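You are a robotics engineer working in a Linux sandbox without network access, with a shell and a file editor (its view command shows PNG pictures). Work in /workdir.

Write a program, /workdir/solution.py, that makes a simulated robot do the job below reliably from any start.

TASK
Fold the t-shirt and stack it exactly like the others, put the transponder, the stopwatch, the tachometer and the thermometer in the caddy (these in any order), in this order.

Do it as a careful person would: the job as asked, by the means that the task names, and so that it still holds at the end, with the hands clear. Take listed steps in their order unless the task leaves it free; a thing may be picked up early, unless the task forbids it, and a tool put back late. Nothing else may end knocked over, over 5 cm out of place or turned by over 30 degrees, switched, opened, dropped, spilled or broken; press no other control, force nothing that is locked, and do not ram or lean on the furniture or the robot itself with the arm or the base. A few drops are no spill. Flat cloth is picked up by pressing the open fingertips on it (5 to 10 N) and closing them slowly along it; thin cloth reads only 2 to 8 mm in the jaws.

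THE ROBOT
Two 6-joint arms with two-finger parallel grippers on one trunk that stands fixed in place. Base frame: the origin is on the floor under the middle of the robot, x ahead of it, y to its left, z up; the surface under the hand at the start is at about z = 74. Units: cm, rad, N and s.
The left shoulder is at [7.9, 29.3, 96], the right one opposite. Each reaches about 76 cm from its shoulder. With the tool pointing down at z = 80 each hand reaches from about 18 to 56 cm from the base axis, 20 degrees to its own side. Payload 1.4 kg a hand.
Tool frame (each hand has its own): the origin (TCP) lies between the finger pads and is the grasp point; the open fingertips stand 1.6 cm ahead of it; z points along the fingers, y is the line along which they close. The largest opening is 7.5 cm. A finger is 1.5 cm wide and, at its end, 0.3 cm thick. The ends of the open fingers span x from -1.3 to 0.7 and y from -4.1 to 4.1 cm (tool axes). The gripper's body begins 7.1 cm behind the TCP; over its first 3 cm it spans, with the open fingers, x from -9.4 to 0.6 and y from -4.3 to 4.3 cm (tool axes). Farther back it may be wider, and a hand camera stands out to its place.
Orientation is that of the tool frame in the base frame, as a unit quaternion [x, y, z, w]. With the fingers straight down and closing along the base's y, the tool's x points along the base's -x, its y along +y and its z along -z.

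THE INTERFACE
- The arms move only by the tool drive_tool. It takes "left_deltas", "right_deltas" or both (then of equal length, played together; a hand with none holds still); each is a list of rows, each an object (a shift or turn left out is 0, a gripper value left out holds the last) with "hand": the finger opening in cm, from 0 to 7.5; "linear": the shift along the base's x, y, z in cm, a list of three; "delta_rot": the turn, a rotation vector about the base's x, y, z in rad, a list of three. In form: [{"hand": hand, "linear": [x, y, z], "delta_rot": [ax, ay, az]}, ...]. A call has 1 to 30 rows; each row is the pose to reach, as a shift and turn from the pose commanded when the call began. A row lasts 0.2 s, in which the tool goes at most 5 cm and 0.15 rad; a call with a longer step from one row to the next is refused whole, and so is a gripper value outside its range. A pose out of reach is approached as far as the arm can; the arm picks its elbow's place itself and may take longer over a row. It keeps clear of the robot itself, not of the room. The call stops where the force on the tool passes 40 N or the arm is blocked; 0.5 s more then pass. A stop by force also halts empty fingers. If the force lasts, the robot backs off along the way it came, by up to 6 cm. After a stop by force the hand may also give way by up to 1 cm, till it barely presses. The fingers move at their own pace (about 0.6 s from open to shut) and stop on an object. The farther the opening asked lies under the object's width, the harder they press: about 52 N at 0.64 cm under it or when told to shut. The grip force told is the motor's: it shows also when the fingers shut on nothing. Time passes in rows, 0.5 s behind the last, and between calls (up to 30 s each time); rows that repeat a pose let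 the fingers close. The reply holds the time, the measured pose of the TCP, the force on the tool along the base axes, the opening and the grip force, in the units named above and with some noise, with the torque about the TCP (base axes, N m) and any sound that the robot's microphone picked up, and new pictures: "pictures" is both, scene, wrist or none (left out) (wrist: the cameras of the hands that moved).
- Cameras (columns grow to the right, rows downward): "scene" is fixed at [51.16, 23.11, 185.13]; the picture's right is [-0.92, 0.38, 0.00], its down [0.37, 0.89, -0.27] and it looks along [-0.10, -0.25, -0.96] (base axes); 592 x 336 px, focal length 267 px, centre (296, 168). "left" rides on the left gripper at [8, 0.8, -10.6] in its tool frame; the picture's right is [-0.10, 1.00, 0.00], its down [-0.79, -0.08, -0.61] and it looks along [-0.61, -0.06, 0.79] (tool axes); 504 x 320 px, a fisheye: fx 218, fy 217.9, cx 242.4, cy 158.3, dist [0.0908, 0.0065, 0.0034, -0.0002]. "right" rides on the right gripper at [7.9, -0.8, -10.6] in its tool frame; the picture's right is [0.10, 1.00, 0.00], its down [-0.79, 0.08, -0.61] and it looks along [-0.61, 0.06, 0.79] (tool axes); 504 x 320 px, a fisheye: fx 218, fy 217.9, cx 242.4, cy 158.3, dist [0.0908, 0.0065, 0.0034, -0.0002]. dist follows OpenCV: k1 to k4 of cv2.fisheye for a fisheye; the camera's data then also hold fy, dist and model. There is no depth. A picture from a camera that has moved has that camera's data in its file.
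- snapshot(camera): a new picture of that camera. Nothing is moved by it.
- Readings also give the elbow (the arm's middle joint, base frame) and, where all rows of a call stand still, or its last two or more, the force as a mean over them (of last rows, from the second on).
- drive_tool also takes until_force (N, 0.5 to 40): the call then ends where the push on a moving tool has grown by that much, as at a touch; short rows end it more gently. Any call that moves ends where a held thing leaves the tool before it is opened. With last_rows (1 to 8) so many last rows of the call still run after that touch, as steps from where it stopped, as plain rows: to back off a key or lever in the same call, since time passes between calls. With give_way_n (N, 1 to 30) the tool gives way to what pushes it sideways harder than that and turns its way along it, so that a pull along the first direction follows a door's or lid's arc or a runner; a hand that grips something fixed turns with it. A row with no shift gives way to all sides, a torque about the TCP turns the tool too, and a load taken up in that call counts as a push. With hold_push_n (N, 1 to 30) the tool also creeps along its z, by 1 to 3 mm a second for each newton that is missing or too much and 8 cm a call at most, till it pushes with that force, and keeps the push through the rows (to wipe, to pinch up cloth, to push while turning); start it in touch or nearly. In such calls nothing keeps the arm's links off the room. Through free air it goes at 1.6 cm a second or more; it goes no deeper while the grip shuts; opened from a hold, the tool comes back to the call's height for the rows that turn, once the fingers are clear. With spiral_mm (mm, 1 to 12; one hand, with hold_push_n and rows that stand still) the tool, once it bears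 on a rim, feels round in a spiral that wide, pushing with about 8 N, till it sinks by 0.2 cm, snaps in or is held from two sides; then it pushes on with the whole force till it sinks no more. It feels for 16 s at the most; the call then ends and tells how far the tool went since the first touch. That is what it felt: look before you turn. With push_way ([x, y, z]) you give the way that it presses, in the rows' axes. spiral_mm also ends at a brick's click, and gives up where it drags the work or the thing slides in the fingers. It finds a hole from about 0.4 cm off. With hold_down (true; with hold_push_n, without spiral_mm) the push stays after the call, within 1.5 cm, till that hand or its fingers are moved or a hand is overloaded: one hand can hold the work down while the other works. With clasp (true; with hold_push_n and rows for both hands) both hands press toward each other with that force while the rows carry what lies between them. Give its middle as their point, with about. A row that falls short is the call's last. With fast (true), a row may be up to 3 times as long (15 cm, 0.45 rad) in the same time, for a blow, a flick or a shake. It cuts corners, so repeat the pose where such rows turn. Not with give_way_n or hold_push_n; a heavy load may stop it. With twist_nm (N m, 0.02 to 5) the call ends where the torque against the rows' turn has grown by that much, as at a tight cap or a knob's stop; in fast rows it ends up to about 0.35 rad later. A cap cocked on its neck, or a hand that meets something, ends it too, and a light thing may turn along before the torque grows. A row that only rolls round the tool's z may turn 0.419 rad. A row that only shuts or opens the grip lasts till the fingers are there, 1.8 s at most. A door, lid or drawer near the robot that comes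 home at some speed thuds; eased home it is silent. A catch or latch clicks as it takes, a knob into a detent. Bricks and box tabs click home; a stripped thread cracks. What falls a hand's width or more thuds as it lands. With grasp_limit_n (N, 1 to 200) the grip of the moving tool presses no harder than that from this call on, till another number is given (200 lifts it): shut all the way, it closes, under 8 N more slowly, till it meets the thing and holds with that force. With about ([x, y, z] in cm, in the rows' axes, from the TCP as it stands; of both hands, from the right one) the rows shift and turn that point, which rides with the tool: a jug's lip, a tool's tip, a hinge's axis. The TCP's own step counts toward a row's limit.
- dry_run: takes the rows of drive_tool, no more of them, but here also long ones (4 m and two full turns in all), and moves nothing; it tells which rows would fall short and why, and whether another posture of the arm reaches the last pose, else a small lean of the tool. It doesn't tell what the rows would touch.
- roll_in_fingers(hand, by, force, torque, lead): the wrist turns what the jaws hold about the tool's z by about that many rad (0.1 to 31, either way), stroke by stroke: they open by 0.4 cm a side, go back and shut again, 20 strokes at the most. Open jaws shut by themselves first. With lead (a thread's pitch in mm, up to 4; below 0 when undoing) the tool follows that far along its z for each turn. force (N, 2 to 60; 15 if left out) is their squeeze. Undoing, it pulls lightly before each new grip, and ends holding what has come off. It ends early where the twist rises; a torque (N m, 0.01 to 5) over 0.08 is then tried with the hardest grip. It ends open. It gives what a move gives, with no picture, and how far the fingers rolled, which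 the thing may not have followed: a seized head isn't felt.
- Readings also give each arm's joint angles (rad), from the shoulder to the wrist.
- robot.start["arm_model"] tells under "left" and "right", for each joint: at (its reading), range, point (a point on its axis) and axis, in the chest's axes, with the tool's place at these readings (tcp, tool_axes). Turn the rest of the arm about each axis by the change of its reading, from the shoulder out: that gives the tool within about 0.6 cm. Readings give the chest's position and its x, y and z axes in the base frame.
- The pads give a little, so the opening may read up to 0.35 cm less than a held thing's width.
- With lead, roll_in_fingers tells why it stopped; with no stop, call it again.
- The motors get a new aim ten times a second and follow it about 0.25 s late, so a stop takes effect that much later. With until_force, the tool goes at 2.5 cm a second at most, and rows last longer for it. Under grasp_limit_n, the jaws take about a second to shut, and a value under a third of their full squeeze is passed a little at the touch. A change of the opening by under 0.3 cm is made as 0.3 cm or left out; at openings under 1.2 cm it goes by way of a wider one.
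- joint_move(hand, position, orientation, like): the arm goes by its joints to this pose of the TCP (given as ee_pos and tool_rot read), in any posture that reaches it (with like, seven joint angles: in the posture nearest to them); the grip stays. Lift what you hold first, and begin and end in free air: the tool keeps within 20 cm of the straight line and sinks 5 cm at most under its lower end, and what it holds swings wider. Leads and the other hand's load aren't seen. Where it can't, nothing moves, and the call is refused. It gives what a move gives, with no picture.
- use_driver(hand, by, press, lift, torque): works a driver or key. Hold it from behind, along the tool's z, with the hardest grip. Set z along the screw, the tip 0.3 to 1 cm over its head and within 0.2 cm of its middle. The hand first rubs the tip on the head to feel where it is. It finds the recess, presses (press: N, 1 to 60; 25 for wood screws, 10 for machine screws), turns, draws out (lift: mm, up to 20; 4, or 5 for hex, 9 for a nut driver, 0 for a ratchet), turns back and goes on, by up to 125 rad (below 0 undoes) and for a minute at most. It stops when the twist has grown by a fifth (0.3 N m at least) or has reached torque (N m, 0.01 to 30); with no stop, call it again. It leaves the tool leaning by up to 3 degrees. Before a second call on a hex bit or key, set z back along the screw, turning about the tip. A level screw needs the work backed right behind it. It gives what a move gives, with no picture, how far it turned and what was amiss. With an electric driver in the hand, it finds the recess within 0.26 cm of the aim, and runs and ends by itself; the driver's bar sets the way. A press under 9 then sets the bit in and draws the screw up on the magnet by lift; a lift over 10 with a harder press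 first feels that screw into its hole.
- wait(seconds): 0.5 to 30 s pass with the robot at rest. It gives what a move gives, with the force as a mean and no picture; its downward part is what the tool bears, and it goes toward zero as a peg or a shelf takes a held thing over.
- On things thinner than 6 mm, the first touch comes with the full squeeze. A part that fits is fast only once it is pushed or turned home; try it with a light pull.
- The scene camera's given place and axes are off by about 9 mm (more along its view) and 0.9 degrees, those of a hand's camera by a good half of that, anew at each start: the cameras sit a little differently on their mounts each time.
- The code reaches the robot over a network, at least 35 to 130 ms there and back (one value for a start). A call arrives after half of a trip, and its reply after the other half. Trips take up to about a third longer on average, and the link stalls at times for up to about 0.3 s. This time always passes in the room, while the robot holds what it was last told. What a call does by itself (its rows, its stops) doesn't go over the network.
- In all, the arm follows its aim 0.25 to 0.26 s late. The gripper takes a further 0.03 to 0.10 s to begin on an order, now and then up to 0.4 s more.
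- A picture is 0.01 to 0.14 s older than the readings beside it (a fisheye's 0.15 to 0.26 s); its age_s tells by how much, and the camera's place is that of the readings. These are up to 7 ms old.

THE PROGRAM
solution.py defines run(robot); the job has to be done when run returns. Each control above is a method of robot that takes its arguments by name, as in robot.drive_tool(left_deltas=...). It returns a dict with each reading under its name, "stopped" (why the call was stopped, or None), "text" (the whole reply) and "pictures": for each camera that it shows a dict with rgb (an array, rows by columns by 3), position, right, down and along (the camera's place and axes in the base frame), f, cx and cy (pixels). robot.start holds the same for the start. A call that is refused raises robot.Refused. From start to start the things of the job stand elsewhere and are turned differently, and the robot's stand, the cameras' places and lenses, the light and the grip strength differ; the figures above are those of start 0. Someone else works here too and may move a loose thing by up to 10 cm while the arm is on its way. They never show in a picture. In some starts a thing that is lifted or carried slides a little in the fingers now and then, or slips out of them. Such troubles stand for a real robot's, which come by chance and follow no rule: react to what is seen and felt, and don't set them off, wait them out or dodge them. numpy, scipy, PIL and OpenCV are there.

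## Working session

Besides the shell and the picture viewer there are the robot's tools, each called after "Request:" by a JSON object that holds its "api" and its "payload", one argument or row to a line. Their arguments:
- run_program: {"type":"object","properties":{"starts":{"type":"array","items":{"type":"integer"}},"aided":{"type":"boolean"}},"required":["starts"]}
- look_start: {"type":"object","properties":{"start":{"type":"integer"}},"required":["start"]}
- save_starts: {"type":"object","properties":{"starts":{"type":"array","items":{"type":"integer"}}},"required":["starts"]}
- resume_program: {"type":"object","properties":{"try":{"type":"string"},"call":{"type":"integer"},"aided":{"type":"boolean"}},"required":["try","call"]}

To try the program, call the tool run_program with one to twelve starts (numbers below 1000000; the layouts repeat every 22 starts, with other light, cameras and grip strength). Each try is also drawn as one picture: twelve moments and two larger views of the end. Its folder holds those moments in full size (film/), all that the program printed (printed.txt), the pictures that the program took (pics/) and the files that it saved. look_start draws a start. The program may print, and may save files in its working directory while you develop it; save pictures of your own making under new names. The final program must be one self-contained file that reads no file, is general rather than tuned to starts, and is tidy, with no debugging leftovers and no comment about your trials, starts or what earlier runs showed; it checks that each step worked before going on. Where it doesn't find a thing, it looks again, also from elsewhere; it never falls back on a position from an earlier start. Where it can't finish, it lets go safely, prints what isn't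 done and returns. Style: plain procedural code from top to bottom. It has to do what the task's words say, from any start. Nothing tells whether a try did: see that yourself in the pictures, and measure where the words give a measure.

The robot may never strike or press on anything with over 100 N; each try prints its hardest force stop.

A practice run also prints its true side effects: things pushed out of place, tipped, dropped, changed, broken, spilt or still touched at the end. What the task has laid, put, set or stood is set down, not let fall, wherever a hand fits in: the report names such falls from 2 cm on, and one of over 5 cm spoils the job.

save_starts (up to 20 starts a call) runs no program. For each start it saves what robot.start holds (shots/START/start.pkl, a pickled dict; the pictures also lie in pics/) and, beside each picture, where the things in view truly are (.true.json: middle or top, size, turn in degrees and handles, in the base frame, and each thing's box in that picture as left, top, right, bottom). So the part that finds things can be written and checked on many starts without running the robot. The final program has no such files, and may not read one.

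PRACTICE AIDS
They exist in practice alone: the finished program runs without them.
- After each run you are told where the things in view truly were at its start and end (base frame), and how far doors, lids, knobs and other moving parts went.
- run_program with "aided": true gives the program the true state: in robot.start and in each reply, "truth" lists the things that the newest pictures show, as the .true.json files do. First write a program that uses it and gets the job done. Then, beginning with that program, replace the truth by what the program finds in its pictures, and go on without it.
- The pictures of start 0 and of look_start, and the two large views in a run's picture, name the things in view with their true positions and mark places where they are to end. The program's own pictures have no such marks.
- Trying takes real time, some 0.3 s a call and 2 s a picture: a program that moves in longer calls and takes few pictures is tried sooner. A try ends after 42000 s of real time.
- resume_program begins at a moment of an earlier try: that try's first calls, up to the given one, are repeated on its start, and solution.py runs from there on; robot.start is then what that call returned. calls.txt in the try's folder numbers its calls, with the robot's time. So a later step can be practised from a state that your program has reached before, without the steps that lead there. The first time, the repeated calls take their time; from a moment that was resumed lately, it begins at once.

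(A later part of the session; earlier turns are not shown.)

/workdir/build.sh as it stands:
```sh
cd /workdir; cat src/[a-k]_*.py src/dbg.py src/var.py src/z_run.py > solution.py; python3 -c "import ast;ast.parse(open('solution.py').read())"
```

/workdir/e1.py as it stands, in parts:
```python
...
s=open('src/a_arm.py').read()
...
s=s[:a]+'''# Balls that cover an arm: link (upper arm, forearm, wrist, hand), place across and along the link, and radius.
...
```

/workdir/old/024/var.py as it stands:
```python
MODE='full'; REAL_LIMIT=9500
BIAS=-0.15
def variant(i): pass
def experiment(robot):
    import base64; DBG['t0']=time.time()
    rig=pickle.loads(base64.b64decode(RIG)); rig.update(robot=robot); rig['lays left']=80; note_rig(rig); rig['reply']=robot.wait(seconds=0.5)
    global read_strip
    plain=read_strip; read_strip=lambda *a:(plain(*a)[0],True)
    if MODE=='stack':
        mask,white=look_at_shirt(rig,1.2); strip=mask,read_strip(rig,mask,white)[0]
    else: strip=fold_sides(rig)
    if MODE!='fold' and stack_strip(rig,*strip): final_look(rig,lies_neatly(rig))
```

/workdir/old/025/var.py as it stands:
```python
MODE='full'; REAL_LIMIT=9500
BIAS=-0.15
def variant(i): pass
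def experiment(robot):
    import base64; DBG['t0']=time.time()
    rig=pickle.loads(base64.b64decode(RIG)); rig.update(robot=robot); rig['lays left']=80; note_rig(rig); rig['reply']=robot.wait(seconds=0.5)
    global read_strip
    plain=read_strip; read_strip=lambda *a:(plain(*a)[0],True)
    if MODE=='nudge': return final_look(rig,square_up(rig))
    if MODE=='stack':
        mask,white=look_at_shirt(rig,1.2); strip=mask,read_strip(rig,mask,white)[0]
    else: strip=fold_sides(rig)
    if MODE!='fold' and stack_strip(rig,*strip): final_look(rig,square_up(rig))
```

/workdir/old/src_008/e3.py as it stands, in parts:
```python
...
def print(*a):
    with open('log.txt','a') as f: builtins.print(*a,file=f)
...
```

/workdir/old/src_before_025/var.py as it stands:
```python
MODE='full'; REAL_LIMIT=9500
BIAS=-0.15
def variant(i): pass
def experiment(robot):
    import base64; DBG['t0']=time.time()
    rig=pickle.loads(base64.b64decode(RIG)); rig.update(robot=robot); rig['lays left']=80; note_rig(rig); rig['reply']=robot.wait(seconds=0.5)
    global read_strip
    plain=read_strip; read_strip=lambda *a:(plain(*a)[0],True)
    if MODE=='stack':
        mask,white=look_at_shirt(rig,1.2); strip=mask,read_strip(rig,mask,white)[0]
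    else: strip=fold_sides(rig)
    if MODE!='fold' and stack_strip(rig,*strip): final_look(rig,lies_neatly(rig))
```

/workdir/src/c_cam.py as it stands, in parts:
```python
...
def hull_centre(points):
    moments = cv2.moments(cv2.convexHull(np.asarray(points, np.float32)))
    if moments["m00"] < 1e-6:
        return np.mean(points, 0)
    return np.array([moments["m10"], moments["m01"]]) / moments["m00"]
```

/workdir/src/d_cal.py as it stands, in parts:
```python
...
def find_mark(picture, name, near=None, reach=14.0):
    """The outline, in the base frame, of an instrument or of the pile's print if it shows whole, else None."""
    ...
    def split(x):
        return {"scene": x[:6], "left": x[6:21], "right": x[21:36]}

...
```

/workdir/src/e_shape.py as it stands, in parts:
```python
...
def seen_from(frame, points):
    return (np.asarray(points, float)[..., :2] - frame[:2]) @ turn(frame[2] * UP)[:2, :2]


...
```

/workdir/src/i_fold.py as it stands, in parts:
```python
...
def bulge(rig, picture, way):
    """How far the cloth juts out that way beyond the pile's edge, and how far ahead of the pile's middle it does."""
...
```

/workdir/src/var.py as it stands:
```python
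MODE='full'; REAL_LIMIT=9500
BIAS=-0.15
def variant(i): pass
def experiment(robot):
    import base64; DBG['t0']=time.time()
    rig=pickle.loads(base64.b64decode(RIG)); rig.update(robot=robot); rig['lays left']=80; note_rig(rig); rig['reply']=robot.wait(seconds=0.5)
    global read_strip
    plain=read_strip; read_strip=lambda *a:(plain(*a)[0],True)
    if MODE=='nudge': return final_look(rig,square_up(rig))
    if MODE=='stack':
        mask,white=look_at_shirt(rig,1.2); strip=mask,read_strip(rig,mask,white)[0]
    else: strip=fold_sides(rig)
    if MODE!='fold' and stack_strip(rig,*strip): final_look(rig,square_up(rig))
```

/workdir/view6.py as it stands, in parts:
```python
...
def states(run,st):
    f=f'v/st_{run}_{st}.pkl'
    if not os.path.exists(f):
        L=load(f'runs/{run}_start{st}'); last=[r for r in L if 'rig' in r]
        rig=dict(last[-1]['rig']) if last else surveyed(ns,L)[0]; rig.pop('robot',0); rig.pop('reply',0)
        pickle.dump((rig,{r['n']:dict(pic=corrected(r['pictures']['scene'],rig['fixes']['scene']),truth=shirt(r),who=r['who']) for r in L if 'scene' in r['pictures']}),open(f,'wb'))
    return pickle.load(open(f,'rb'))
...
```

```bash
cd /workdir && cat rd.py sub.py res.py && grep -n "JUTS\|PRINT\|END\|BULGES\|LANDED\|BOX pile" runs/025_start67/log.txt | cut -c1-260 | tail -40
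```

```text
import pickle,cv2,numpy as np
def load(path,pics=True):
    out=[]
    with open(path+'/log.pkl','rb') as f:
        while True:
            try: r=pickle.load(f)
            except EOFError: break
            if pics:
                for p in r['pictures'].values(): p['rgb']=cv2.imdecode(p['rgb'],cv2.IMREAD_UNCHANGED)
            out.append(r)
    return out
def shirt(r):
    for x in r.get('truth') or []:
        if 'own_corners' in x and x['name'].startswith('orange'): return x
def sub(f,a,b):
    f='/workdir/src/'+f; s=open(f).read(); assert s.count(a)==1,(f,s.count(a),a); open(f,'w').write(s.replace(a,b))
def fn(f,name,new):
    import re
    f='/workdir/src/'+f; s=open(f).read(); m=re.search(r'^def '+name+r'\(.*?(?=^\S|\Z)',s,re.S|re.M); assert m,name
    open(f,'w').write(s[:m.start()]+(new.strip('\n')+'\n\n\n' if new else '')+s[m.end():])
# res.py try n 'python settings': builds solution.py for a resume from the snapshot n of that try
import sys,os,base64,pickle
from rd import *
os.system('sh build.sh')
r=load('runs/'+sys.argv[1],False)[int(sys.argv[2])]
open('solution.py','a').write(f"\nRIG={base64.b64encode(pickle.dumps(r['rig'])).decode()!r}\n{sys.argv[3]}\n"); print('own call',r['call'],r['who'])
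199:LANDED {'left': array([ 0.4, -0.5,  1.1]), 'right': array([0.2, 0.3, 0.2])} 14.219567219509765 True
207:BULGES [ 0.5 -0.8  1.4  2.4]
218:BULGES [ 0.5 -0.8  1.3  1.8]
221:JUTS [0.5 1.3 2.8]
222:END False A[ 38.6 -33.9  78.5] B[ 35.6 -47.9  78.3] C[ 35.4 -39.4  79.1] D[ 31.6 -38.9  78.7] N[ 41.8 -37.2  76.9] top 82.8 open 0.28 [[38.3, -48.5, 79.8], [41.5, -29.8, 78.6], [18.7, -28.6, 80.2], [19.6, -48.0, 79.9]] [([28.9, -39.5, 77.1], -89.0), ([28.7
249:LANDED {'left': array([0.3, 0.1, 0.2]), 'right': array([0.1, 0. , 0.2])} False
264:LANDED {'left': array([ 0.7, -0.5,  0.4]), 'right': array([0.2, 0.2, 0.1])} False
282:LANDED {'left': array([ 0.1, -0.1,  0.1]), 'right': array([-0.2,  0.1,  0.4])} True
309:LANDED {'left': array([ 0.2, -0.6,  1.1]), 'right': array([0.2, 0.3, 0.2])} 13.990823306863069 True
318:BULGES [0.5 1.6 0.8 1.6]
321:JUTS [0.5 0.8 1.9]
322:END False A[ 37.9 -32.2  78.9] B[ 37.2 -46.2  78.3] C[ 35.7 -37.1  78.9] D[ 33.  -39.9  78.7] N[ 40.6 -38.1  78.2] top 83.2 open 0.27 [[38.0, -49.6, 80.2], [41.1, -28.3, 78.9], [19.3, -28.6, 80.7], [18.6, -47.3, 78.9]] [([28.9, -39.5, 77.1], -89.0), ([28.7
362:LANDED {'left': array([ 0.4, -0.3,  0.1]), 'right': array([0.5, 0.2, 0.3])} False
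378:LANDED {'left': array([ 0.5, -0.4,  0.1]), 'right': array([0.4, 0.2, 0.3])} False
392:LANDED {'left': array([ 0.7, -0.3,  0.3]), 'right': array([0.3, 0. , 0.3])} False
410:LANDED {'left': array([-0.1, -0.1,  0.1]), 'right': array([-0.2,  0.2,  0.3])} True
439:LANDED {'left': array([ 0.1, -0.3,  0.7]), 'right': array([ 0.2, -0. , -0.5])} 12.74687582992136 True
448:BULGES [0.2 0.7 0.8 0.6]
451:JUTS [0.2 0.8 2.3]
452:END False A[ 38.7 -32.2  79.8] B[ 35.4 -49.2  79.1] C[ 35.5 -34.7  81. ] D[ 33.5 -42.   78.6] N[ 39.7 -39.3  78.5] top 83.0 open 0.25 [[39.6, -48.1, 78.9], [40.5, -29.3, 78.3], [19.3, -28.8, 80.3], [19.4, -47.1, 80.1]] [([28.9, -39.5, 77.1], -89.0), ([28.7
507:LANDED {'left': array([ 0.5, -0.2,  0.2]), 'right': array([0.4, 0. , 0.4])} False
523:LANDED {'left': array([ 0.3, -0.2,  0.2]), 'right': array([0.2, 0.2, 0.2])} False
537:LANDED {'left': array([ 0.5, -0. ,  0.2]), 'right': array([0.1, 0.2, 0.2])} False
555:LANDED {'left': array([ 0. , -0.2,  0.2]), 'right': array([-0.1,  0.1,  0.2])} True
583:LANDED {'left': array([ 0.3, -0.5,  0.6]), 'right': array([-0.1,  0.4, -0. ])} 13.736287075228493 True
592:BULGES [ 0.2 -1.3  1.3  3.4]
595:JUTS [0.2 1.3 2.1]
596:END False A[ 39.4 -35.3  79.5] B[ 36.7 -50.   79.5] C[ 35.1 -38.3  79.2] D[ 32.9 -42.1  79. ] N[ 40.8 -39.7  78.5] top 83.1 open 0.26 [[41.6, -30.7, 78.8], [19.8, -28.7, 79.2], [18.5, -46.0, 79.6], [36.7, -50.5, 80.9]] [([28.9, -39.5, 77.1], -89.0), ([28.7
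623:LANDED {'left': array([0.3, 0.3, 0.3]), 'right': array([ 0.5, -0.2,  0.2])} False
641:LANDED {'left': array([ 0.7, -1.5,  0.1]), 'right': array([1. , 1.2, 0.5])} False
656:LANDED {'left': array([ 0.4, -0. ,  0.4]), 'right': array([0.4, 0.1, 0.2])} False
671:LANDED {'left': array([ 0.9, -0.2,  0.5]), 'right': array([0.2, 0.1, 0.1])} False
689:LANDED {'left': array([0.3, 0.2, 0.3]), 'right': array([-0.1,  0. ,  0.3])} True
717:LANDED {'left': array([ 0.1, -0.5,  0.5]), 'right': array([0.1, 0.4, 0.6])} 15.014588375508573 True
725:BULGES [1.  1.3 3.  2.1]
736:BULGES [1.  0.9 2.8 7.1]
748:BULGES [1.  0.4 2.3 7.6]
759:BULGES [1.  0.4 2.5 1.1]
762:JUTS [1.  2.5 2.3]
763:END False A[ 40.2 -34.4  79.2] B[ 37.2 -48.4  78.3] C[ 38.2 -45.5  78.5] D[ 33.1 -38.6  78.7] N[ 40.5 -37.1  78.8] top 81.8 open 0.3 [[38.7, -51.1, 79.2], [40.9, -28.6, 79.2], [19.3, -27.9, 80.2], [18.8, -48.6, 79.5]] [([28.9, -39.5, 77.1], -89.0), ([28.7,
```

```bash
cd /workdir && for d in runs/025_start*; do echo $d; grep "JUTS\|PRINT\|END\|BOX pile" $d/log.txt | cut -c1-300; done; cat view9.py; cat q16.py
```

```text
runs/025_start57
BOX pile [ 30.2 -40.4   0.   11.4  10.3  78.1] ('err', array([ 0.2, -0.2]), -0.6)
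JUTS [0.3 0.6 0.4]
PRINT [1.3 2.2]
END True A[ 40.8 -32.8  78.9] B[ 39.9 -47.1  78.8] C[ 36.9 -37.1  81.1] D[ 33.  -38.9  78.7] N[ 41.2 -35.4  79.2] top 82.6 open 0.25 [[42.9, -30.8, 80.3], [19.1, -30.2, 80.4], [20.6, -48.4, 80.3], [37.4, -51.6, 77.1]] [([30.0, -40.2, 77.1], -87.0), ([30.0, -40.8, 75.0], -89.0)]
runs/025_start58
BOX pile [ 30.1 -42.1  -0.   11.4  10.3  78.1] ('err', array([-0. ,  0.7]), -1.9)
JUTS [4.9 0.8 1.4]
PRINT [1.2 0.5]
END False A[ 38.1 -32.8  78.3] B[ 40.4 -48.8  78.4] C[ 35.8 -43.2  79.7] D[ 40.1 -31.7  75.5] N[ 43.5 -42.2  76.9] top 81.9 open 0.32 [[39.1, -53.8, 78.2], [37.8, -25.6, 74.1], [21.2, -31.3, 78.0], [19.5, -52.2, 80.0]] [([30.1, -42.8, 77.1], -89.0), ([29.9, -43.6, 75.0], -91.0)]
JUTS [1.2 1.2 0.8]
PRINT [1.2 0.9]
END True A[ 42.3 -36.8  79. ] B[ 39.9 -51.2  78.5] C[ 35.8 -44.4  79.3] D[ 34.6 -42.5  78.6] N[ 42.5 -41.5  78.2] top 82.6 open 0.29 [[41.2, -30.8, 79.0], [21.2, -30.8, 80.1], [20.2, -52.3, 81.6], [38.6, -54.1, 78.6]] [([30.1, -42.8, 77.1], -89.0), ([29.9, -43.6, 75.0], -91.0)]
runs/025_start59
BOX pile [ 29.4 -38.3   0.   11.4  10.3  78.1] ('err', array([-0.7, -0.5]), -1.0)
JUTS [-0.2  0.1  1.4]
PRINT [ 0.2 -0.6]
END True A[ 38.3 -34.3  78.7] B[ 35.5 -40.3  78.4] C[ 34.7 -35.7  80.2] D[ 31.2 -39.4  79.7] N[ 43.4 -35.8  77.9] top 83.3 open 0.26 [[38.9, -46.7, 79.9], [42.0, -29.3, 79.3], [18.9, -28.3, 79.1], [20.0, -47.7, 80.4]] [([30.1, -37.8, 77.1], -89.0), ([29.9, -38.6, 75.0], -91.0)]
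runs/025_start60
BOX pile [ 28.8 -29.8   0.   11.4  10.3  78.1] ('err', array([-0.6,  0.4]), -2.1)
JUTS [0.5 0.5 1.6]
PRINT [ 1.5 -1.6]
END True A[ 36.6 -25.5  79. ] B[ 32.5 -29.3  78.7] C[ 35.3 -27.6  78.7] D[ 32.1 -27.2  78.9] N[ 43.  -26.7  76.4] top 83.2 open 0.28 [[40.4, -37.7, 78.7], [39.3, -20.4, 80.0], [18.1, -20.4, 80.2], [17.5, -38.6, 79.2]] [([29.4, -30.2, 77.1], -86.0), ([29.5, -30.8, 75.0], -89.0)]
runs/025_start61
BOX pile [ 34.7 -37.    0.1  11.4  10.3  78.1] ('err', array([-0. ,  0.3]), -0.9)
JUTS [-0.2  0.3  1.1]
PRINT [ 1.6 -0.2]
END True A[ 43.3 -32.9  79.2] B[ 42.6 -42.9  78.7] C[ 41.5 -34.8  79.9] D[ 36.7 -38.   79.5] N[ 46.6 -34.9  77.7] top 82.9 open 0.27 [[46.9, -27.6, 79.1], [24.4, -27.4, 79.3], [23.1, -45.6, 79.7], [45.7, -45.6, 80.0]] [([34.5, -37.6, 77.1], -84.0), ([34.9, -37.8, 75.0], -87.0)]
runs/025_start62
BOX pile [ 28.7 -27.4   0.1  11.4  10.3  78.1] ('err', array([-1.2,  0.1]), 0.6)
JUTS [-0.5  0.4  0.2]
PRINT [ 1.2 -1.3]
END True A[ 37.5 -22.8  79. ] B[ 36.1 -33.3  78.3] C[ 34.1 -25.2  79.4] D[ 30.8 -29.6  78.6] N[ 39.7 -26.6  78.3] top 83.3 open 0.26 [[38.9, -37.4, 79.3], [41.0, -19.7, 79.8], [17.7, -19.2, 80.1], [20.5, -38.3, 81.0]] [([29.9, -27.5, 77.1], -87.0), ([29.9, -28.1, 75.0], -89.0)]
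runs/025_start63
BOX pile [ 29.2 -32.4   0.   11.4  10.3  78.1] ('err', array([-0.9,  0.4]), -0.4)
JUTS [0.3 1.2 0.4]
PRINT [ 1.2 -1.3]
END True A[ 38.1 -27.6  79.4] B[ 36.9 -40.9  78.3] C[ 37.1 -34.5  78.7] D[ 35.9 -30.4  79.7] N[ 41.6 -34.3  78.3] top 82.0 open 0.29 [[41.1, -23.9, 79.2], [19.9, -21.7, 79.8], [19.1, -42.8, 80.7], [39.0, -43.6, 79.1]] [([30.1, -32.8, 77.1], -89.0), ([29.9, -33.6, 75.0], -91.0)]
runs/025_start64
BOX pile [ 29.2 -42.3  -0.   11.4  10.3  78.1] None
JUTS [-0.7  1.2  1.3]
PRINT [ 3.2 -1.4]
END True A[ 37.3 -35.5  80.8] B[ 36.3 -51.   79.2] C[ 34.9 -41.6  80.1] D[ 35.1 -37.9  79.8] N[ 41.  -41.2  78.1] top 82.9 open 0.27 [[43.0, -35.3, 81.1], [19.9, -32.9, 81.3], [18.5, -50.8, 80.7], [39.5, -53.7, 78.0]] [([29.3, -42.6, 77.1], -90.0), ([29.0, -43.5, 75.0], -93.0)]
runs/025_start65
BOX pile [ 30.  -39.7   0.1  11.4  10.3  78.1] ('err', array([-0.7,  0.6]), -0.6)
JUTS [ 1.4  0.1 -0.9]
PRINT [-0.6 -2.3]
END True A[ 40.2 -31.4  80.1] B[ 40.5 -43.8  78.4] C[ 35.2 -37.7  79.2] D[ 33.  -34.7  80.2] N[ 40.5 -38.2  78.3] top 82.9 open 0.27 [[40.5, -49.4, 80.2], [40.2, -31.4, 80.1], [18.2, -32.4, 79.1], [19.2, -51.8, 79.1]] [([30.7, -40.3, 77.1], -86.0), ([30.8, -40.9, 75.0], -89.0)]
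runs/025_start66
BOX pile [ 30.6 -32.6   0.1  11.4  10.3  78.1] ('err', array([0.2, 0.3]), -1.9)
JUTS [ 1.3  0.9 -0.2]
PRINT [0.7 0.5]
END True A[ 40.3 -23.9  78.3] B[ 40.2 -37.6  78.9] C[ 36.5 -32.1  80.2] D[ 32.8 -33.9  79. ] N[ 41.3 -30.4  78.6] top 82.3 open 0.28 [[40.4, -42.9, 79.5], [39.8, -21.3, 79.4], [19.1, -23.5, 80.0], [20.9, -42.7, 81.3]] [([30.4, -32.9, 77.1], -83.0), ([30.7, -33.3, 75.0], -85.0)]
runs/025_start67
BOX pile [ 28.2 -39.    0.   11.4  10.3  78.1] ('err', array([-0.7,  0.5]), -0.9)
JUTS [0.5 1.3 2.8]
END False A[ 38.6 -33.9  78.5] B[ 35.6 -47.9  78.3] C[ 35.4 -39.4  79.1] D[ 31.6 -38.9  78.7] N[ 41.8 -37.2  76.9] top 82.8 open 0.28 [[38.3, -48.5, 79.8], [41.5, -29.8, 78.6], [18.7, -28.6, 80.2], [19.6, -48.0, 79.9]] [([28.9, -39.5, 77.1], -89.0), ([28.7, -40.3, 75.0], -92.0)]
JUTS [0.5 0.8 1.9]
END False A[ 37.9 -32.2  78.9] B[ 37.2 -46.2  78.3] C[ 35.7 -37.1  78.9] D[ 33.  -39.9  78.7] N[ 40.6 -38.1  78.2] top 83.2 open 0.27 [[38.0, -49.6, 80.2], [41.1, -28.3, 78.9], [19.3, -28.6, 80.7], [18.6, -47.3, 78.9]] [([28.9, -39.5, 77.1], -89.0), ([28.7, -40.3, 75.0], -92.0)]
JUTS [0.2 0.8 2.3]
END False A[ 38.7 -32.2  79.8] B[ 35.4 -49.2  79.1] C[ 35.5 -34.7  81. ] D[ 33.5 -42.   78.6] N[ 39.7 -39.3  78.5] top 83.0 open 0.25 [[39.6, -48.1, 78.9], [40.5, -29.3, 78.3], [19.3, -28.8, 80.3], [19.4, -47.1, 80.1]] [([28.9, -39.5, 77.1], -89.0), ([28.7, -40.3, 75.0], -92.0)]
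JUTS [0.2 1.3 2.1]
END False A[ 39.4 -35.3  79.5] B[ 36.7 -50.   79.5] C[ 35.1 -38.3  79.2] D[ 32.9 -42.1  79. ] N[ 40.8 -39.7  78.5] top 83.1 open 0.26 [[41.6, -30.7, 78.8], [19.8, -28.7, 79.2], [18.5, -46.0, 79.6], [36.7, -50.5, 80.9]] [([28.9, -39.5, 77.1], -89.0), ([28.7, -40.3, 75.0], -92.0)]
JUTS [1.  2.5 2.3]
END False A[ 40.2 -34.4  79.2] B[ 37.2 -48.4  78.3] C[ 38.2 -45.5  78.5] D[ 33.1 -38.6  78.7] N[ 40.5 -37.1  78.8] top 81.8 open 0.3 [[38.7, -51.1, 79.2], [40.9, -28.6, 79.2], [19.3, -27.9, 80.2], [18.8, -48.6, 79.5]] [([28.9, -39.5, 77.1], -89.0), ([28.7, -40.3, 75.0], -92.0)]
runs/025_start68
BOX pile [ 29.6 -37.4  -0.1  11.4  10.3  78.1] ('err', array([-0.1,  0.3]), -1.1)
JUTS [1.  0.5 0.2]
PRINT [ 2. -0.]
END True A[ 40.9 -32.5  78.8] B[ 38.4 -44.2  78.9] C[ 33.9 -37.   79.5] D[ 33.1 -37.3  78.7] N[ 40.9 -37.6  78.5] top 82.1 open 0.28 [[39.3, -26.6, 77.5], [20.0, -26.2, 80.4], [18.6, -46.7, 80.7], [39.6, -48.0, 78.9]] [([29.7, -37.6, 77.1], -92.0), ([29.4, -38.7, 75.0], -94.0)]
# view9.py run start: strip, hanging, landed and final views
from view6 import *
ims=[]
for a in sys.argv[1:]:
  run,st=a.split(':'); rig,S=states(run,int(st)); L=load(f'runs/{run}_start{st}'); P=np.array(rig['boxes']['pile'])
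  for i,r in enumerate(L):
    if not r['pictures']: continue
    c,p=list(r['pictures'].items())[0]; w=r['who']
    if c=='scene' and (i+1<len(L) and 'stack_strip/pinch' in L[i+1]['who'] or 'square_up' in w):
        if 'square_up' in w:
            im,to=canvas(rig,S[r['n']]['pic'],8,80.5,P[1],P[0]-18.75,P[0]+18.75,29.5); cv2.polylines(im,[np.array([to(q) for q in placed(P,CORNERS*[12.2,10.75])])],True,(0,255,0))
        else: im,to=canvas(rig,S[r['n']]['pic'],8,75,None,25,62.5,29.5)
        t=S[r['n']]['truth']
        if t:
            for k,q in zip('ABCDN',t['own_corners']+[t['neck']]): cv2.putText(im,k,to(q),0,0.45,(255,255,0))
    elif c!='scene' and ('strip/peek' in w or 'square_up' in w): im=p['rgb'][:,:,::-1]
    else: continue
    im=cv2.resize(im,(472,300)); cv2.putText(im,f"{run}:{st}#{r['n']}{c[0]}",(3,15),0,0.5,(0,255,255)); ims.append(im)
sheet(ims,4)
# strips and how they ended on the pile
from view6 import *
import glob
ims=[]
for run in sys.argv[1:]:
  for d in sorted(glob.glob(f'runs/{run}_start*'),key=lambda d:int(d.split('start')[1])):
    st=int(d.split('start')[1]); txt=open(d+'/log.txt').read()
    if 'JUTS' not in txt: continue
    rig,S=states(run,st); P=np.array(rig['boxes']['pile']); last=None
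    for n,s in S.items():
        if 'look_at_shirt' in s['who']: last=n
        if 'square_up' in s['who']:
            rest=txt[txt.index(f'#{n} '):]; j=re.search(r'JUTS (.*)',rest).group(1); e=re.search(r'^END (\w+)',rest,re.M).group(1)
            if last:
                im,to=canvas(rig,S[last]['pic'],5,75.2,None,26,62,30); t=S[last]['truth']
                im=cv2.resize(np.ascontiguousarray(np.rot90(im,-1)),(180,300))
                cv2.putText(im,f"{run}:{st}#{last}",(3,15),0,0.5,(0,0,0)); ims.append(im)
            im,to=canvas(rig,s['pic'],300/36,80.5,P[1],P[0]-18,P[0]+18,18); im=im[:300,:300].copy(); cv2.polylines(im,[np.array([to(q) for q in placed(P+[0,0,.035,0,0,0],CORNERS*[12.2,10.75])])],True,(0,255,0))
            cv2.putText(im,f"#{n} {j} {e}",(3,15),0,0.5,(0,255,255)); ims[-1]=np.hstack([ims[-1],im]) if last else None
sheet(ims,4)
```

```bash
cd /workdir && cat view6.py && export OMP_NUM_THREADS=1 && python view9.py 025:67 2>&1 | tail -3
```

```text
# view6.py run cols scale start:n,n ... calibrated plan views with the pinches that followed
from replay import *
import re,os
ns=program(); globals().update({k:v for k,v in ns.items() if not k.startswith('__')})
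def states(run,st):
    f=f'v/st_{run}_{st}.pkl'
    if not os.path.exists(f):
        L=load(f'runs/{run}_start{st}'); last=[r for r in L if 'rig' in r]
        rig=dict(last[-1]['rig']) if last else surveyed(ns,L)[0]; rig.pop('robot',0); rig.pop('reply',0)
        pickle.dump((rig,{r['n']:dict(pic=corrected(r['pictures']['scene'],rig['fixes']['scene']),truth=shirt(r),who=r['who']) for r in L if 'scene' in r['pictures']}),open(f,'wb'))
    return pickle.load(open(f,'rb'))
def canvas(rig,pic,k,z=74.5,mid=None,x0=14,x1=76,w=31):
    mid=rig['middle'] if mid is None else mid
    X,Y=np.meshgrid(np.arange(x1,x0,-1/k),mid+np.arange(w,-w,-1/k),indexing='ij')
    im=np.clip(sample(balanced(pic),project(pic,np.dstack([X,Y,X*0+z])))[...,::-1]*1.3,0,255).astype(np.uint8).copy()
    return im,lambda p:(int((mid+w-p[1])*k),int((x1-p[0])*k))
def sheet(ims,c):
    ims=ims+[0*ims[0]]*(-len(ims)%c); cv2.imwrite('v/s.png',np.vstack([np.hstack(ims[i:i+c]) for i in range(0,len(ims),c)]))
if __name__=='__main__':
  run=sys.argv[1]; ims=[]
  for a in sys.argv[4:]:
    st,b=a.split(':'); rig,S=states(run,int(st)); txt=open(f'runs/{run}_start{st}/log.txt').read()
    for n in (map(int,b.split(',')) if b else [n for n in S if 'look_at_shirt' in S[n]['who']][1:]):
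        im,to=canvas(rig,S[n]['pic'],float(sys.argv[3])); t=S[n]['truth']
        if t:
            for c,p in zip('ABCDN',t['own_corners']+[t['neck']]): cv2.circle(im,to(p),2,(255,255,0),-1); cv2.putText(im,c,to(p),0,0.45,(255,255,0))
        m=re.search(r'^PINCH.*',txt[txt.index(f'#{n} '):],re.M)
        for p in re.findall(r'array\(\[ *([-\d.]+) *, *([-\d.]+) *\]\), ([-\d.]+)',m.group(0)) if m else []:
            p=np.array(p,float); cv2.circle(im,to(p),3,(0,255,0),-1); cv2.line(im,to(p),to(p-4.8*level(p[2])),(0,255,0))
        cv2.putText(im,f"{st}#{n}",(3,15),0,0.5,(0,0,0)); ims.append(im)
  sheet(ims,int(sys.argv[2]))
```

View /workdir/v/s.png

```text
read_image /workdir/v/s.png failed: ret.returncode=1, ret.stderr=b'convert: the picture is 1888x4500 pixels; each side may be at most 4096\n'
```

```bash
cd /workdir && python -c "
import cv2
im=cv2.imread('v/s.png'); cv2.imwrite('v/s.png',im[:1800])"
```

```text
(no output)
```

View /workdir/v/s.png

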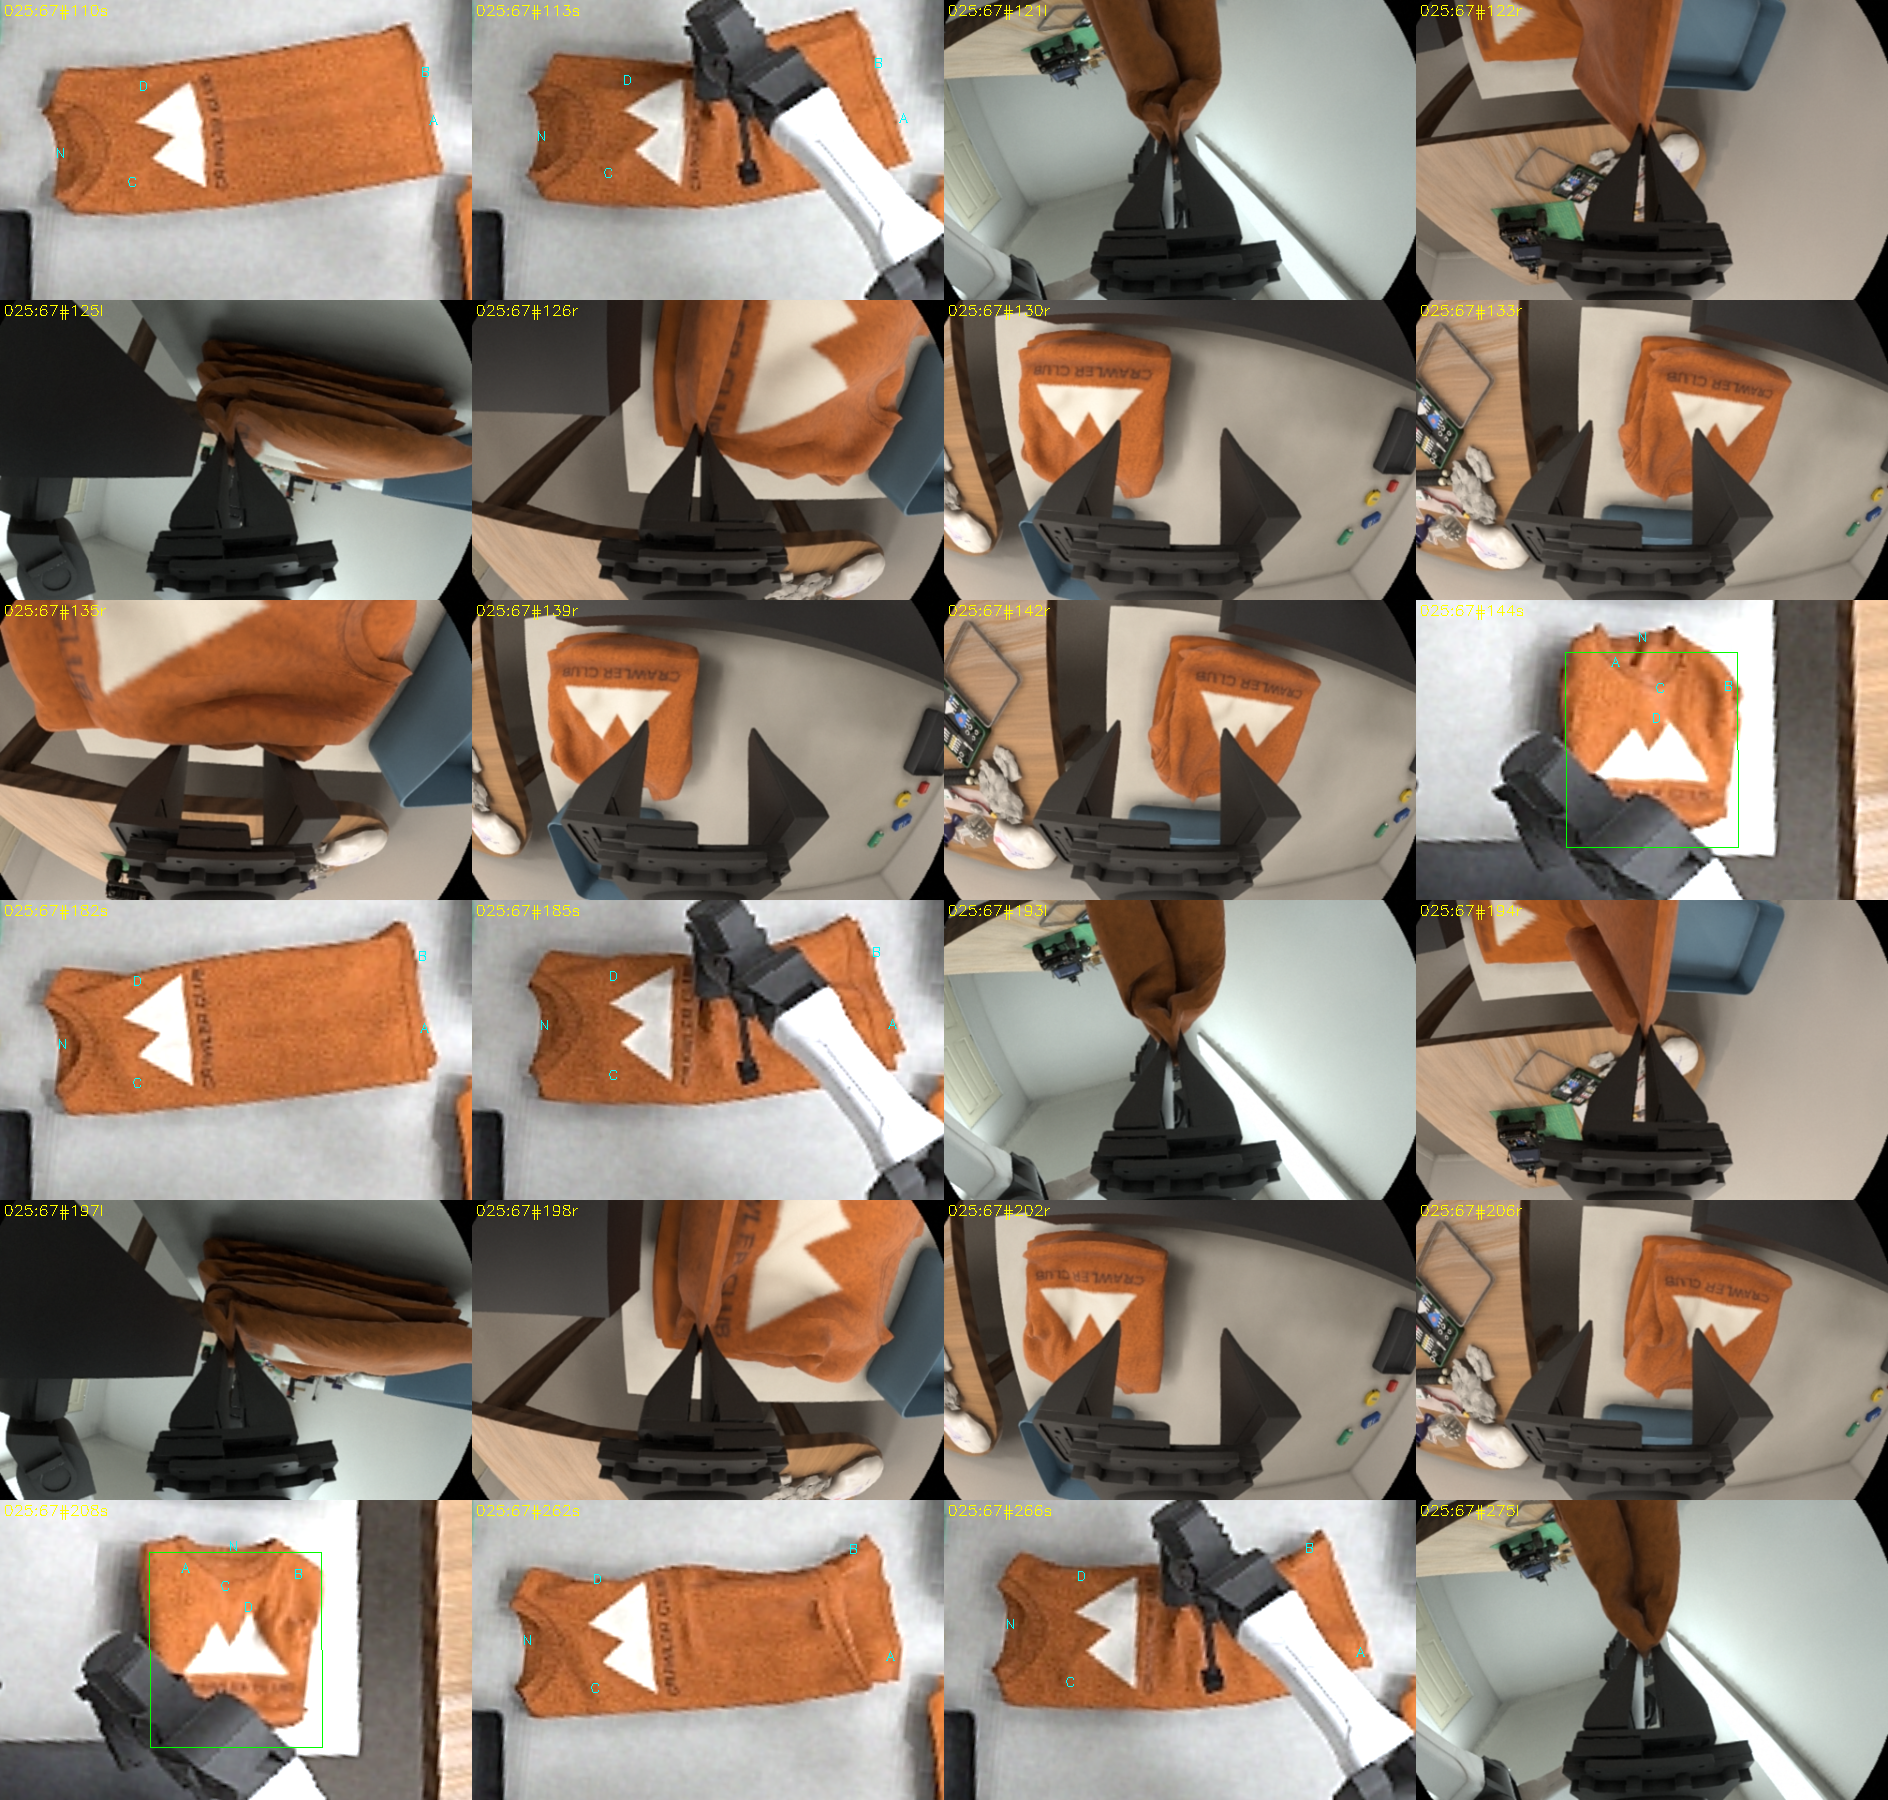

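```bash
cd /workdir && export OMP_NUM_THREADS=1 && sh build.sh && cat > y1.py <<'E'
from view6 import *
import glob
for run in sys.argv[1:]:
  for d in sorted(glob.glob(f'runs/{run}_start*'),key=lambda d:int(d.split('start')[1])):
    st=int(d.split('start')[1]); txt=open(d+'/log.txt').read()
    try: rig,S=states(run,st)
    except Exception as e: print(d,e); continue
    P=np.array(rig['boxes']['pile'])
    looks=[s for n,s in S.items() if 'look_at_shirt' in s['who']][:4]
    base=[];pr=[]
    for s in looks:
        base.append(bulge(rig,s['pic'],[1,0])[0]); o=find_mark(s['pic'],'print',P)
        pr.append(None if o is None else seen_from(P,hull_centre(o)))
    err=re.search(r'BOX pile.*',txt).group(0)[-36:]
    print(run,st,P[:2].round(1),'base',np.array(base),'print',[p if p is None else p.round(1).tolist() for p in pr][-2:],err,re.findall(r'JUTS (.*)',txt),re.findall(r'PRINT (.*)',txt))
E
python y1.py 024 025
```

```text
024 45 [ 28.7 -39.9] base [0.4 7.1 0.4 0.4] print [[-4.6, 0.5], [-4.6, 0.5]] ] ('err', array([-0.2, -0.4]), -0.2) ['[0.9 2.4 0.6]'] ['[0.5 0.1] 62']
024 46 [ 29.6 -37.8] base [-0.6 -0.6 -0.6 -0.6] print [[-4.6, 0.4], [-4.6, 0.4]] ] ('err', array([-0.1, -0.2]), -0.7) ['[2.5 0.5 0.6]'] ['[ 0.6 -0.6] 67']
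024 47 [ 29.9 -32.3] base [-0.6 -0.5 -0.6 -0.6] print [[-4.6, 0.2], [-4.6, 0.3]] ] ('err', array([-0.2,  0.5]), -0.7) ['[1.6 2.2 0.2]'] ['[-0.1  1.3] 64']
024 48 [ 29.9 -42.9] base [0. 0. 0. 0.] print [[-4.6, 0.4], [-4.6, 0.4]] ] ('err', array([-0.2, -0.1]), -0.1) ['[1.6 0.4 0.1]'] ['[-0.9 -0.8] 60']
024 49 [ 37.4 -31.8] base [-0.8 -0.8 -0.8 -0.8] print [[-4.8, -0.1], [-4.8, -0.1]] ] ('err', array([-0.4,  0.2]), -1.6) ['[0.1 1.9 0.1]'] ['[ 1.5 -1.7] 68']
024 50 [ 32.2 -37. ] base [-0.6 -0.6 -0.6  0.2] print [[-4.7, 0.3], [-4.1, 1.2]] .1] ('err', array([0.2, 0.2]), -0.1) [] []
024 51 [ 29.2 -32. ] base [0.2 0.2 0.2 0.2] print [[-3.5, -0.0], [-3.5, -0.0]] ] ('err', array([-0.7,  0.2]), -0.5) [] []
024 52 [ 28.4 -43.2] base [0.5 0.5 0.5 0.5] print [[-4.7, 0.6], [-4.7, 0.6]] ] ('err', array([-0.6, -1. ]), -0.2) ['[0.2 2.1 2. ]', '[0.8 2.2 1.4]'] ['[ 3.6 -2.4] 69', '[ 2.1 -2. ] 87']
024 53 [ 30.8 -32.7] base [-0.9 -0.9 -0.9 -0.9] print [[-4.8, 0.0], [-4.8, 0.0]] ] ('err', array([-0.3,  0.3]), -2.2) ['[0.8 1.5 0.3]'] ['[ 2.3 -2.3] 81']
024 54 [ 29.1 -21.4] base [0.5 0.5 0.5 0.5] print [[-3.6, 0.9], [-3.6, 0.9]] ] ('err', array([-1.5, -0.4]), -0.8) ['[0.3 2.5 0.4]'] ['[ 1.1 -3.2] 88']
024 55 [ 29.4 -39.7] base [-0.4  2.  -0.4 -0.4] print [[-4.7, 0.3], [-4.7, 0.3]] ] ('err', array([-0.3, -0.2]), -1.0) ['[ 1.1  2.6 -0.4]'] ['[ 0.  -2.6] 68']
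024 56 [ 30.5 -34. ] base [-0.6  2.8 -0.6 -0.6] print [None, None] ] ('err', array([ 0.4, -0.1]), -0.2) ['[3.8 0.3 2.4]', '[2.  1.5 1.6]'] ['[ 2.2 -1.5] 65', '[3.7 0.5] 63']
025 57 [ 30.2 -40.4] base [0.2 7.  0.2 0.2] print [[-4.7, 0.3], [-4.7, 0.3]] ] ('err', array([ 0.2, -0.2]), -0.6) ['[0.3 0.6 0.4]'] ['[1.3 2.2]']
025 58 [ 30.1 -42.1] base [-0.8 -0.8 -0.8 -0.8] print [[-4.7, 0.0], [-4.7, 0.0]] ] ('err', array([-0. ,  0.7]), -1.9) ['[4.9 0.8 1.4]', '[1.2 1.2 0.8]'] ['[1.2 0.5]', '[1.2 0.9]']
025 59 [ 29.4 -38.3] base [-0.1 -0.1 -0.1 -0.1] print [[-4.6, 0.4], [-4.6, 0.4]] ] ('err', array([-0.7, -0.5]), -1.0) ['[-0.2  0.1  1.4]'] ['[ 0.2 -0.6]']
025 60 [ 28.8 -29.8] base [-0.8 -0.8 -0.8 -0.8] print [None, None] ] ('err', array([-0.6,  0.4]), -2.1) ['[0.5 0.5 1.6]'] ['[ 1.5 -1.6]']
025 61 [ 34.7 -37. ] base [0.1 0.  0.1 0.1] print [[-4.5, 0.1], [-4.5, 0.1]] ] ('err', array([-0. ,  0.3]), -0.9) ['[-0.2  0.3  1.1]'] ['[ 1.6 -0.2]']
025 62 [ 28.7 -27.4] base [0.3 7.1 0.3 0.3] print [[-3.7, 0.2], [-3.7, 0.2]] 1] ('err', array([-1.2,  0.1]), 0.6) ['[-0.5  0.4  0.2]'] ['[ 1.2 -1.3]']
025 63 [ 29.2 -32.4] base [-0.8 -0.8 -0.8 -0.8] print [None, None] ] ('err', array([-0.9,  0.4]), -0.4) ['[0.3 1.2 0.4]'] ['[ 1.2 -1.3]']
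025 64 [ 29.2 -42.3] base [-0.4 -0.4 -0.4 -0.4] print [None, None]  -42.3  -0.   11.4  10.3  78.1] None ['[-0.7  1.2  1.3]'] ['[ 3.2 -1.4]']
025 65 [ 30.  -39.7] base [-0.9 -0.9 -0.9 -0.8] print [None, None] ] ('err', array([-0.7,  0.6]), -0.6) ['[ 1.4  0.1 -0.9]'] ['[-0.6 -2.3]']
025 66 [ 30.6 -32.6] base [-0.7 -0.6 -0.6 -0.7] print [[-4.7, -0.0], [-4.7, 0.0]] .1] ('err', array([0.2, 0.3]), -1.9) ['[ 1.3  0.9 -0.2]'] ['[0.7 0.5]']
025 67 [ 28.2 -39. ] base [0.4 6.9 0.4 0.4] print [[-3.4, -0.3], [-3.4, -0.3]] ] ('err', array([-0.7,  0.5]), -0.9) ['[0.5 1.3 2.8]', '[0.5 0.8 1.9]', '[0.2 0.8 2.3]', '[0.2 1.3 2.1]', '[1.  2.5 2.3]'] []
025 68 [ 29.6 -37.4] base [-0.7 -0.7 -0.7 -0.7] print [None, None] ] ('err', array([-0.1,  0.3]), -1.1) ['[1.  0.5 0.2]'] ['[ 2. -0.]']
```

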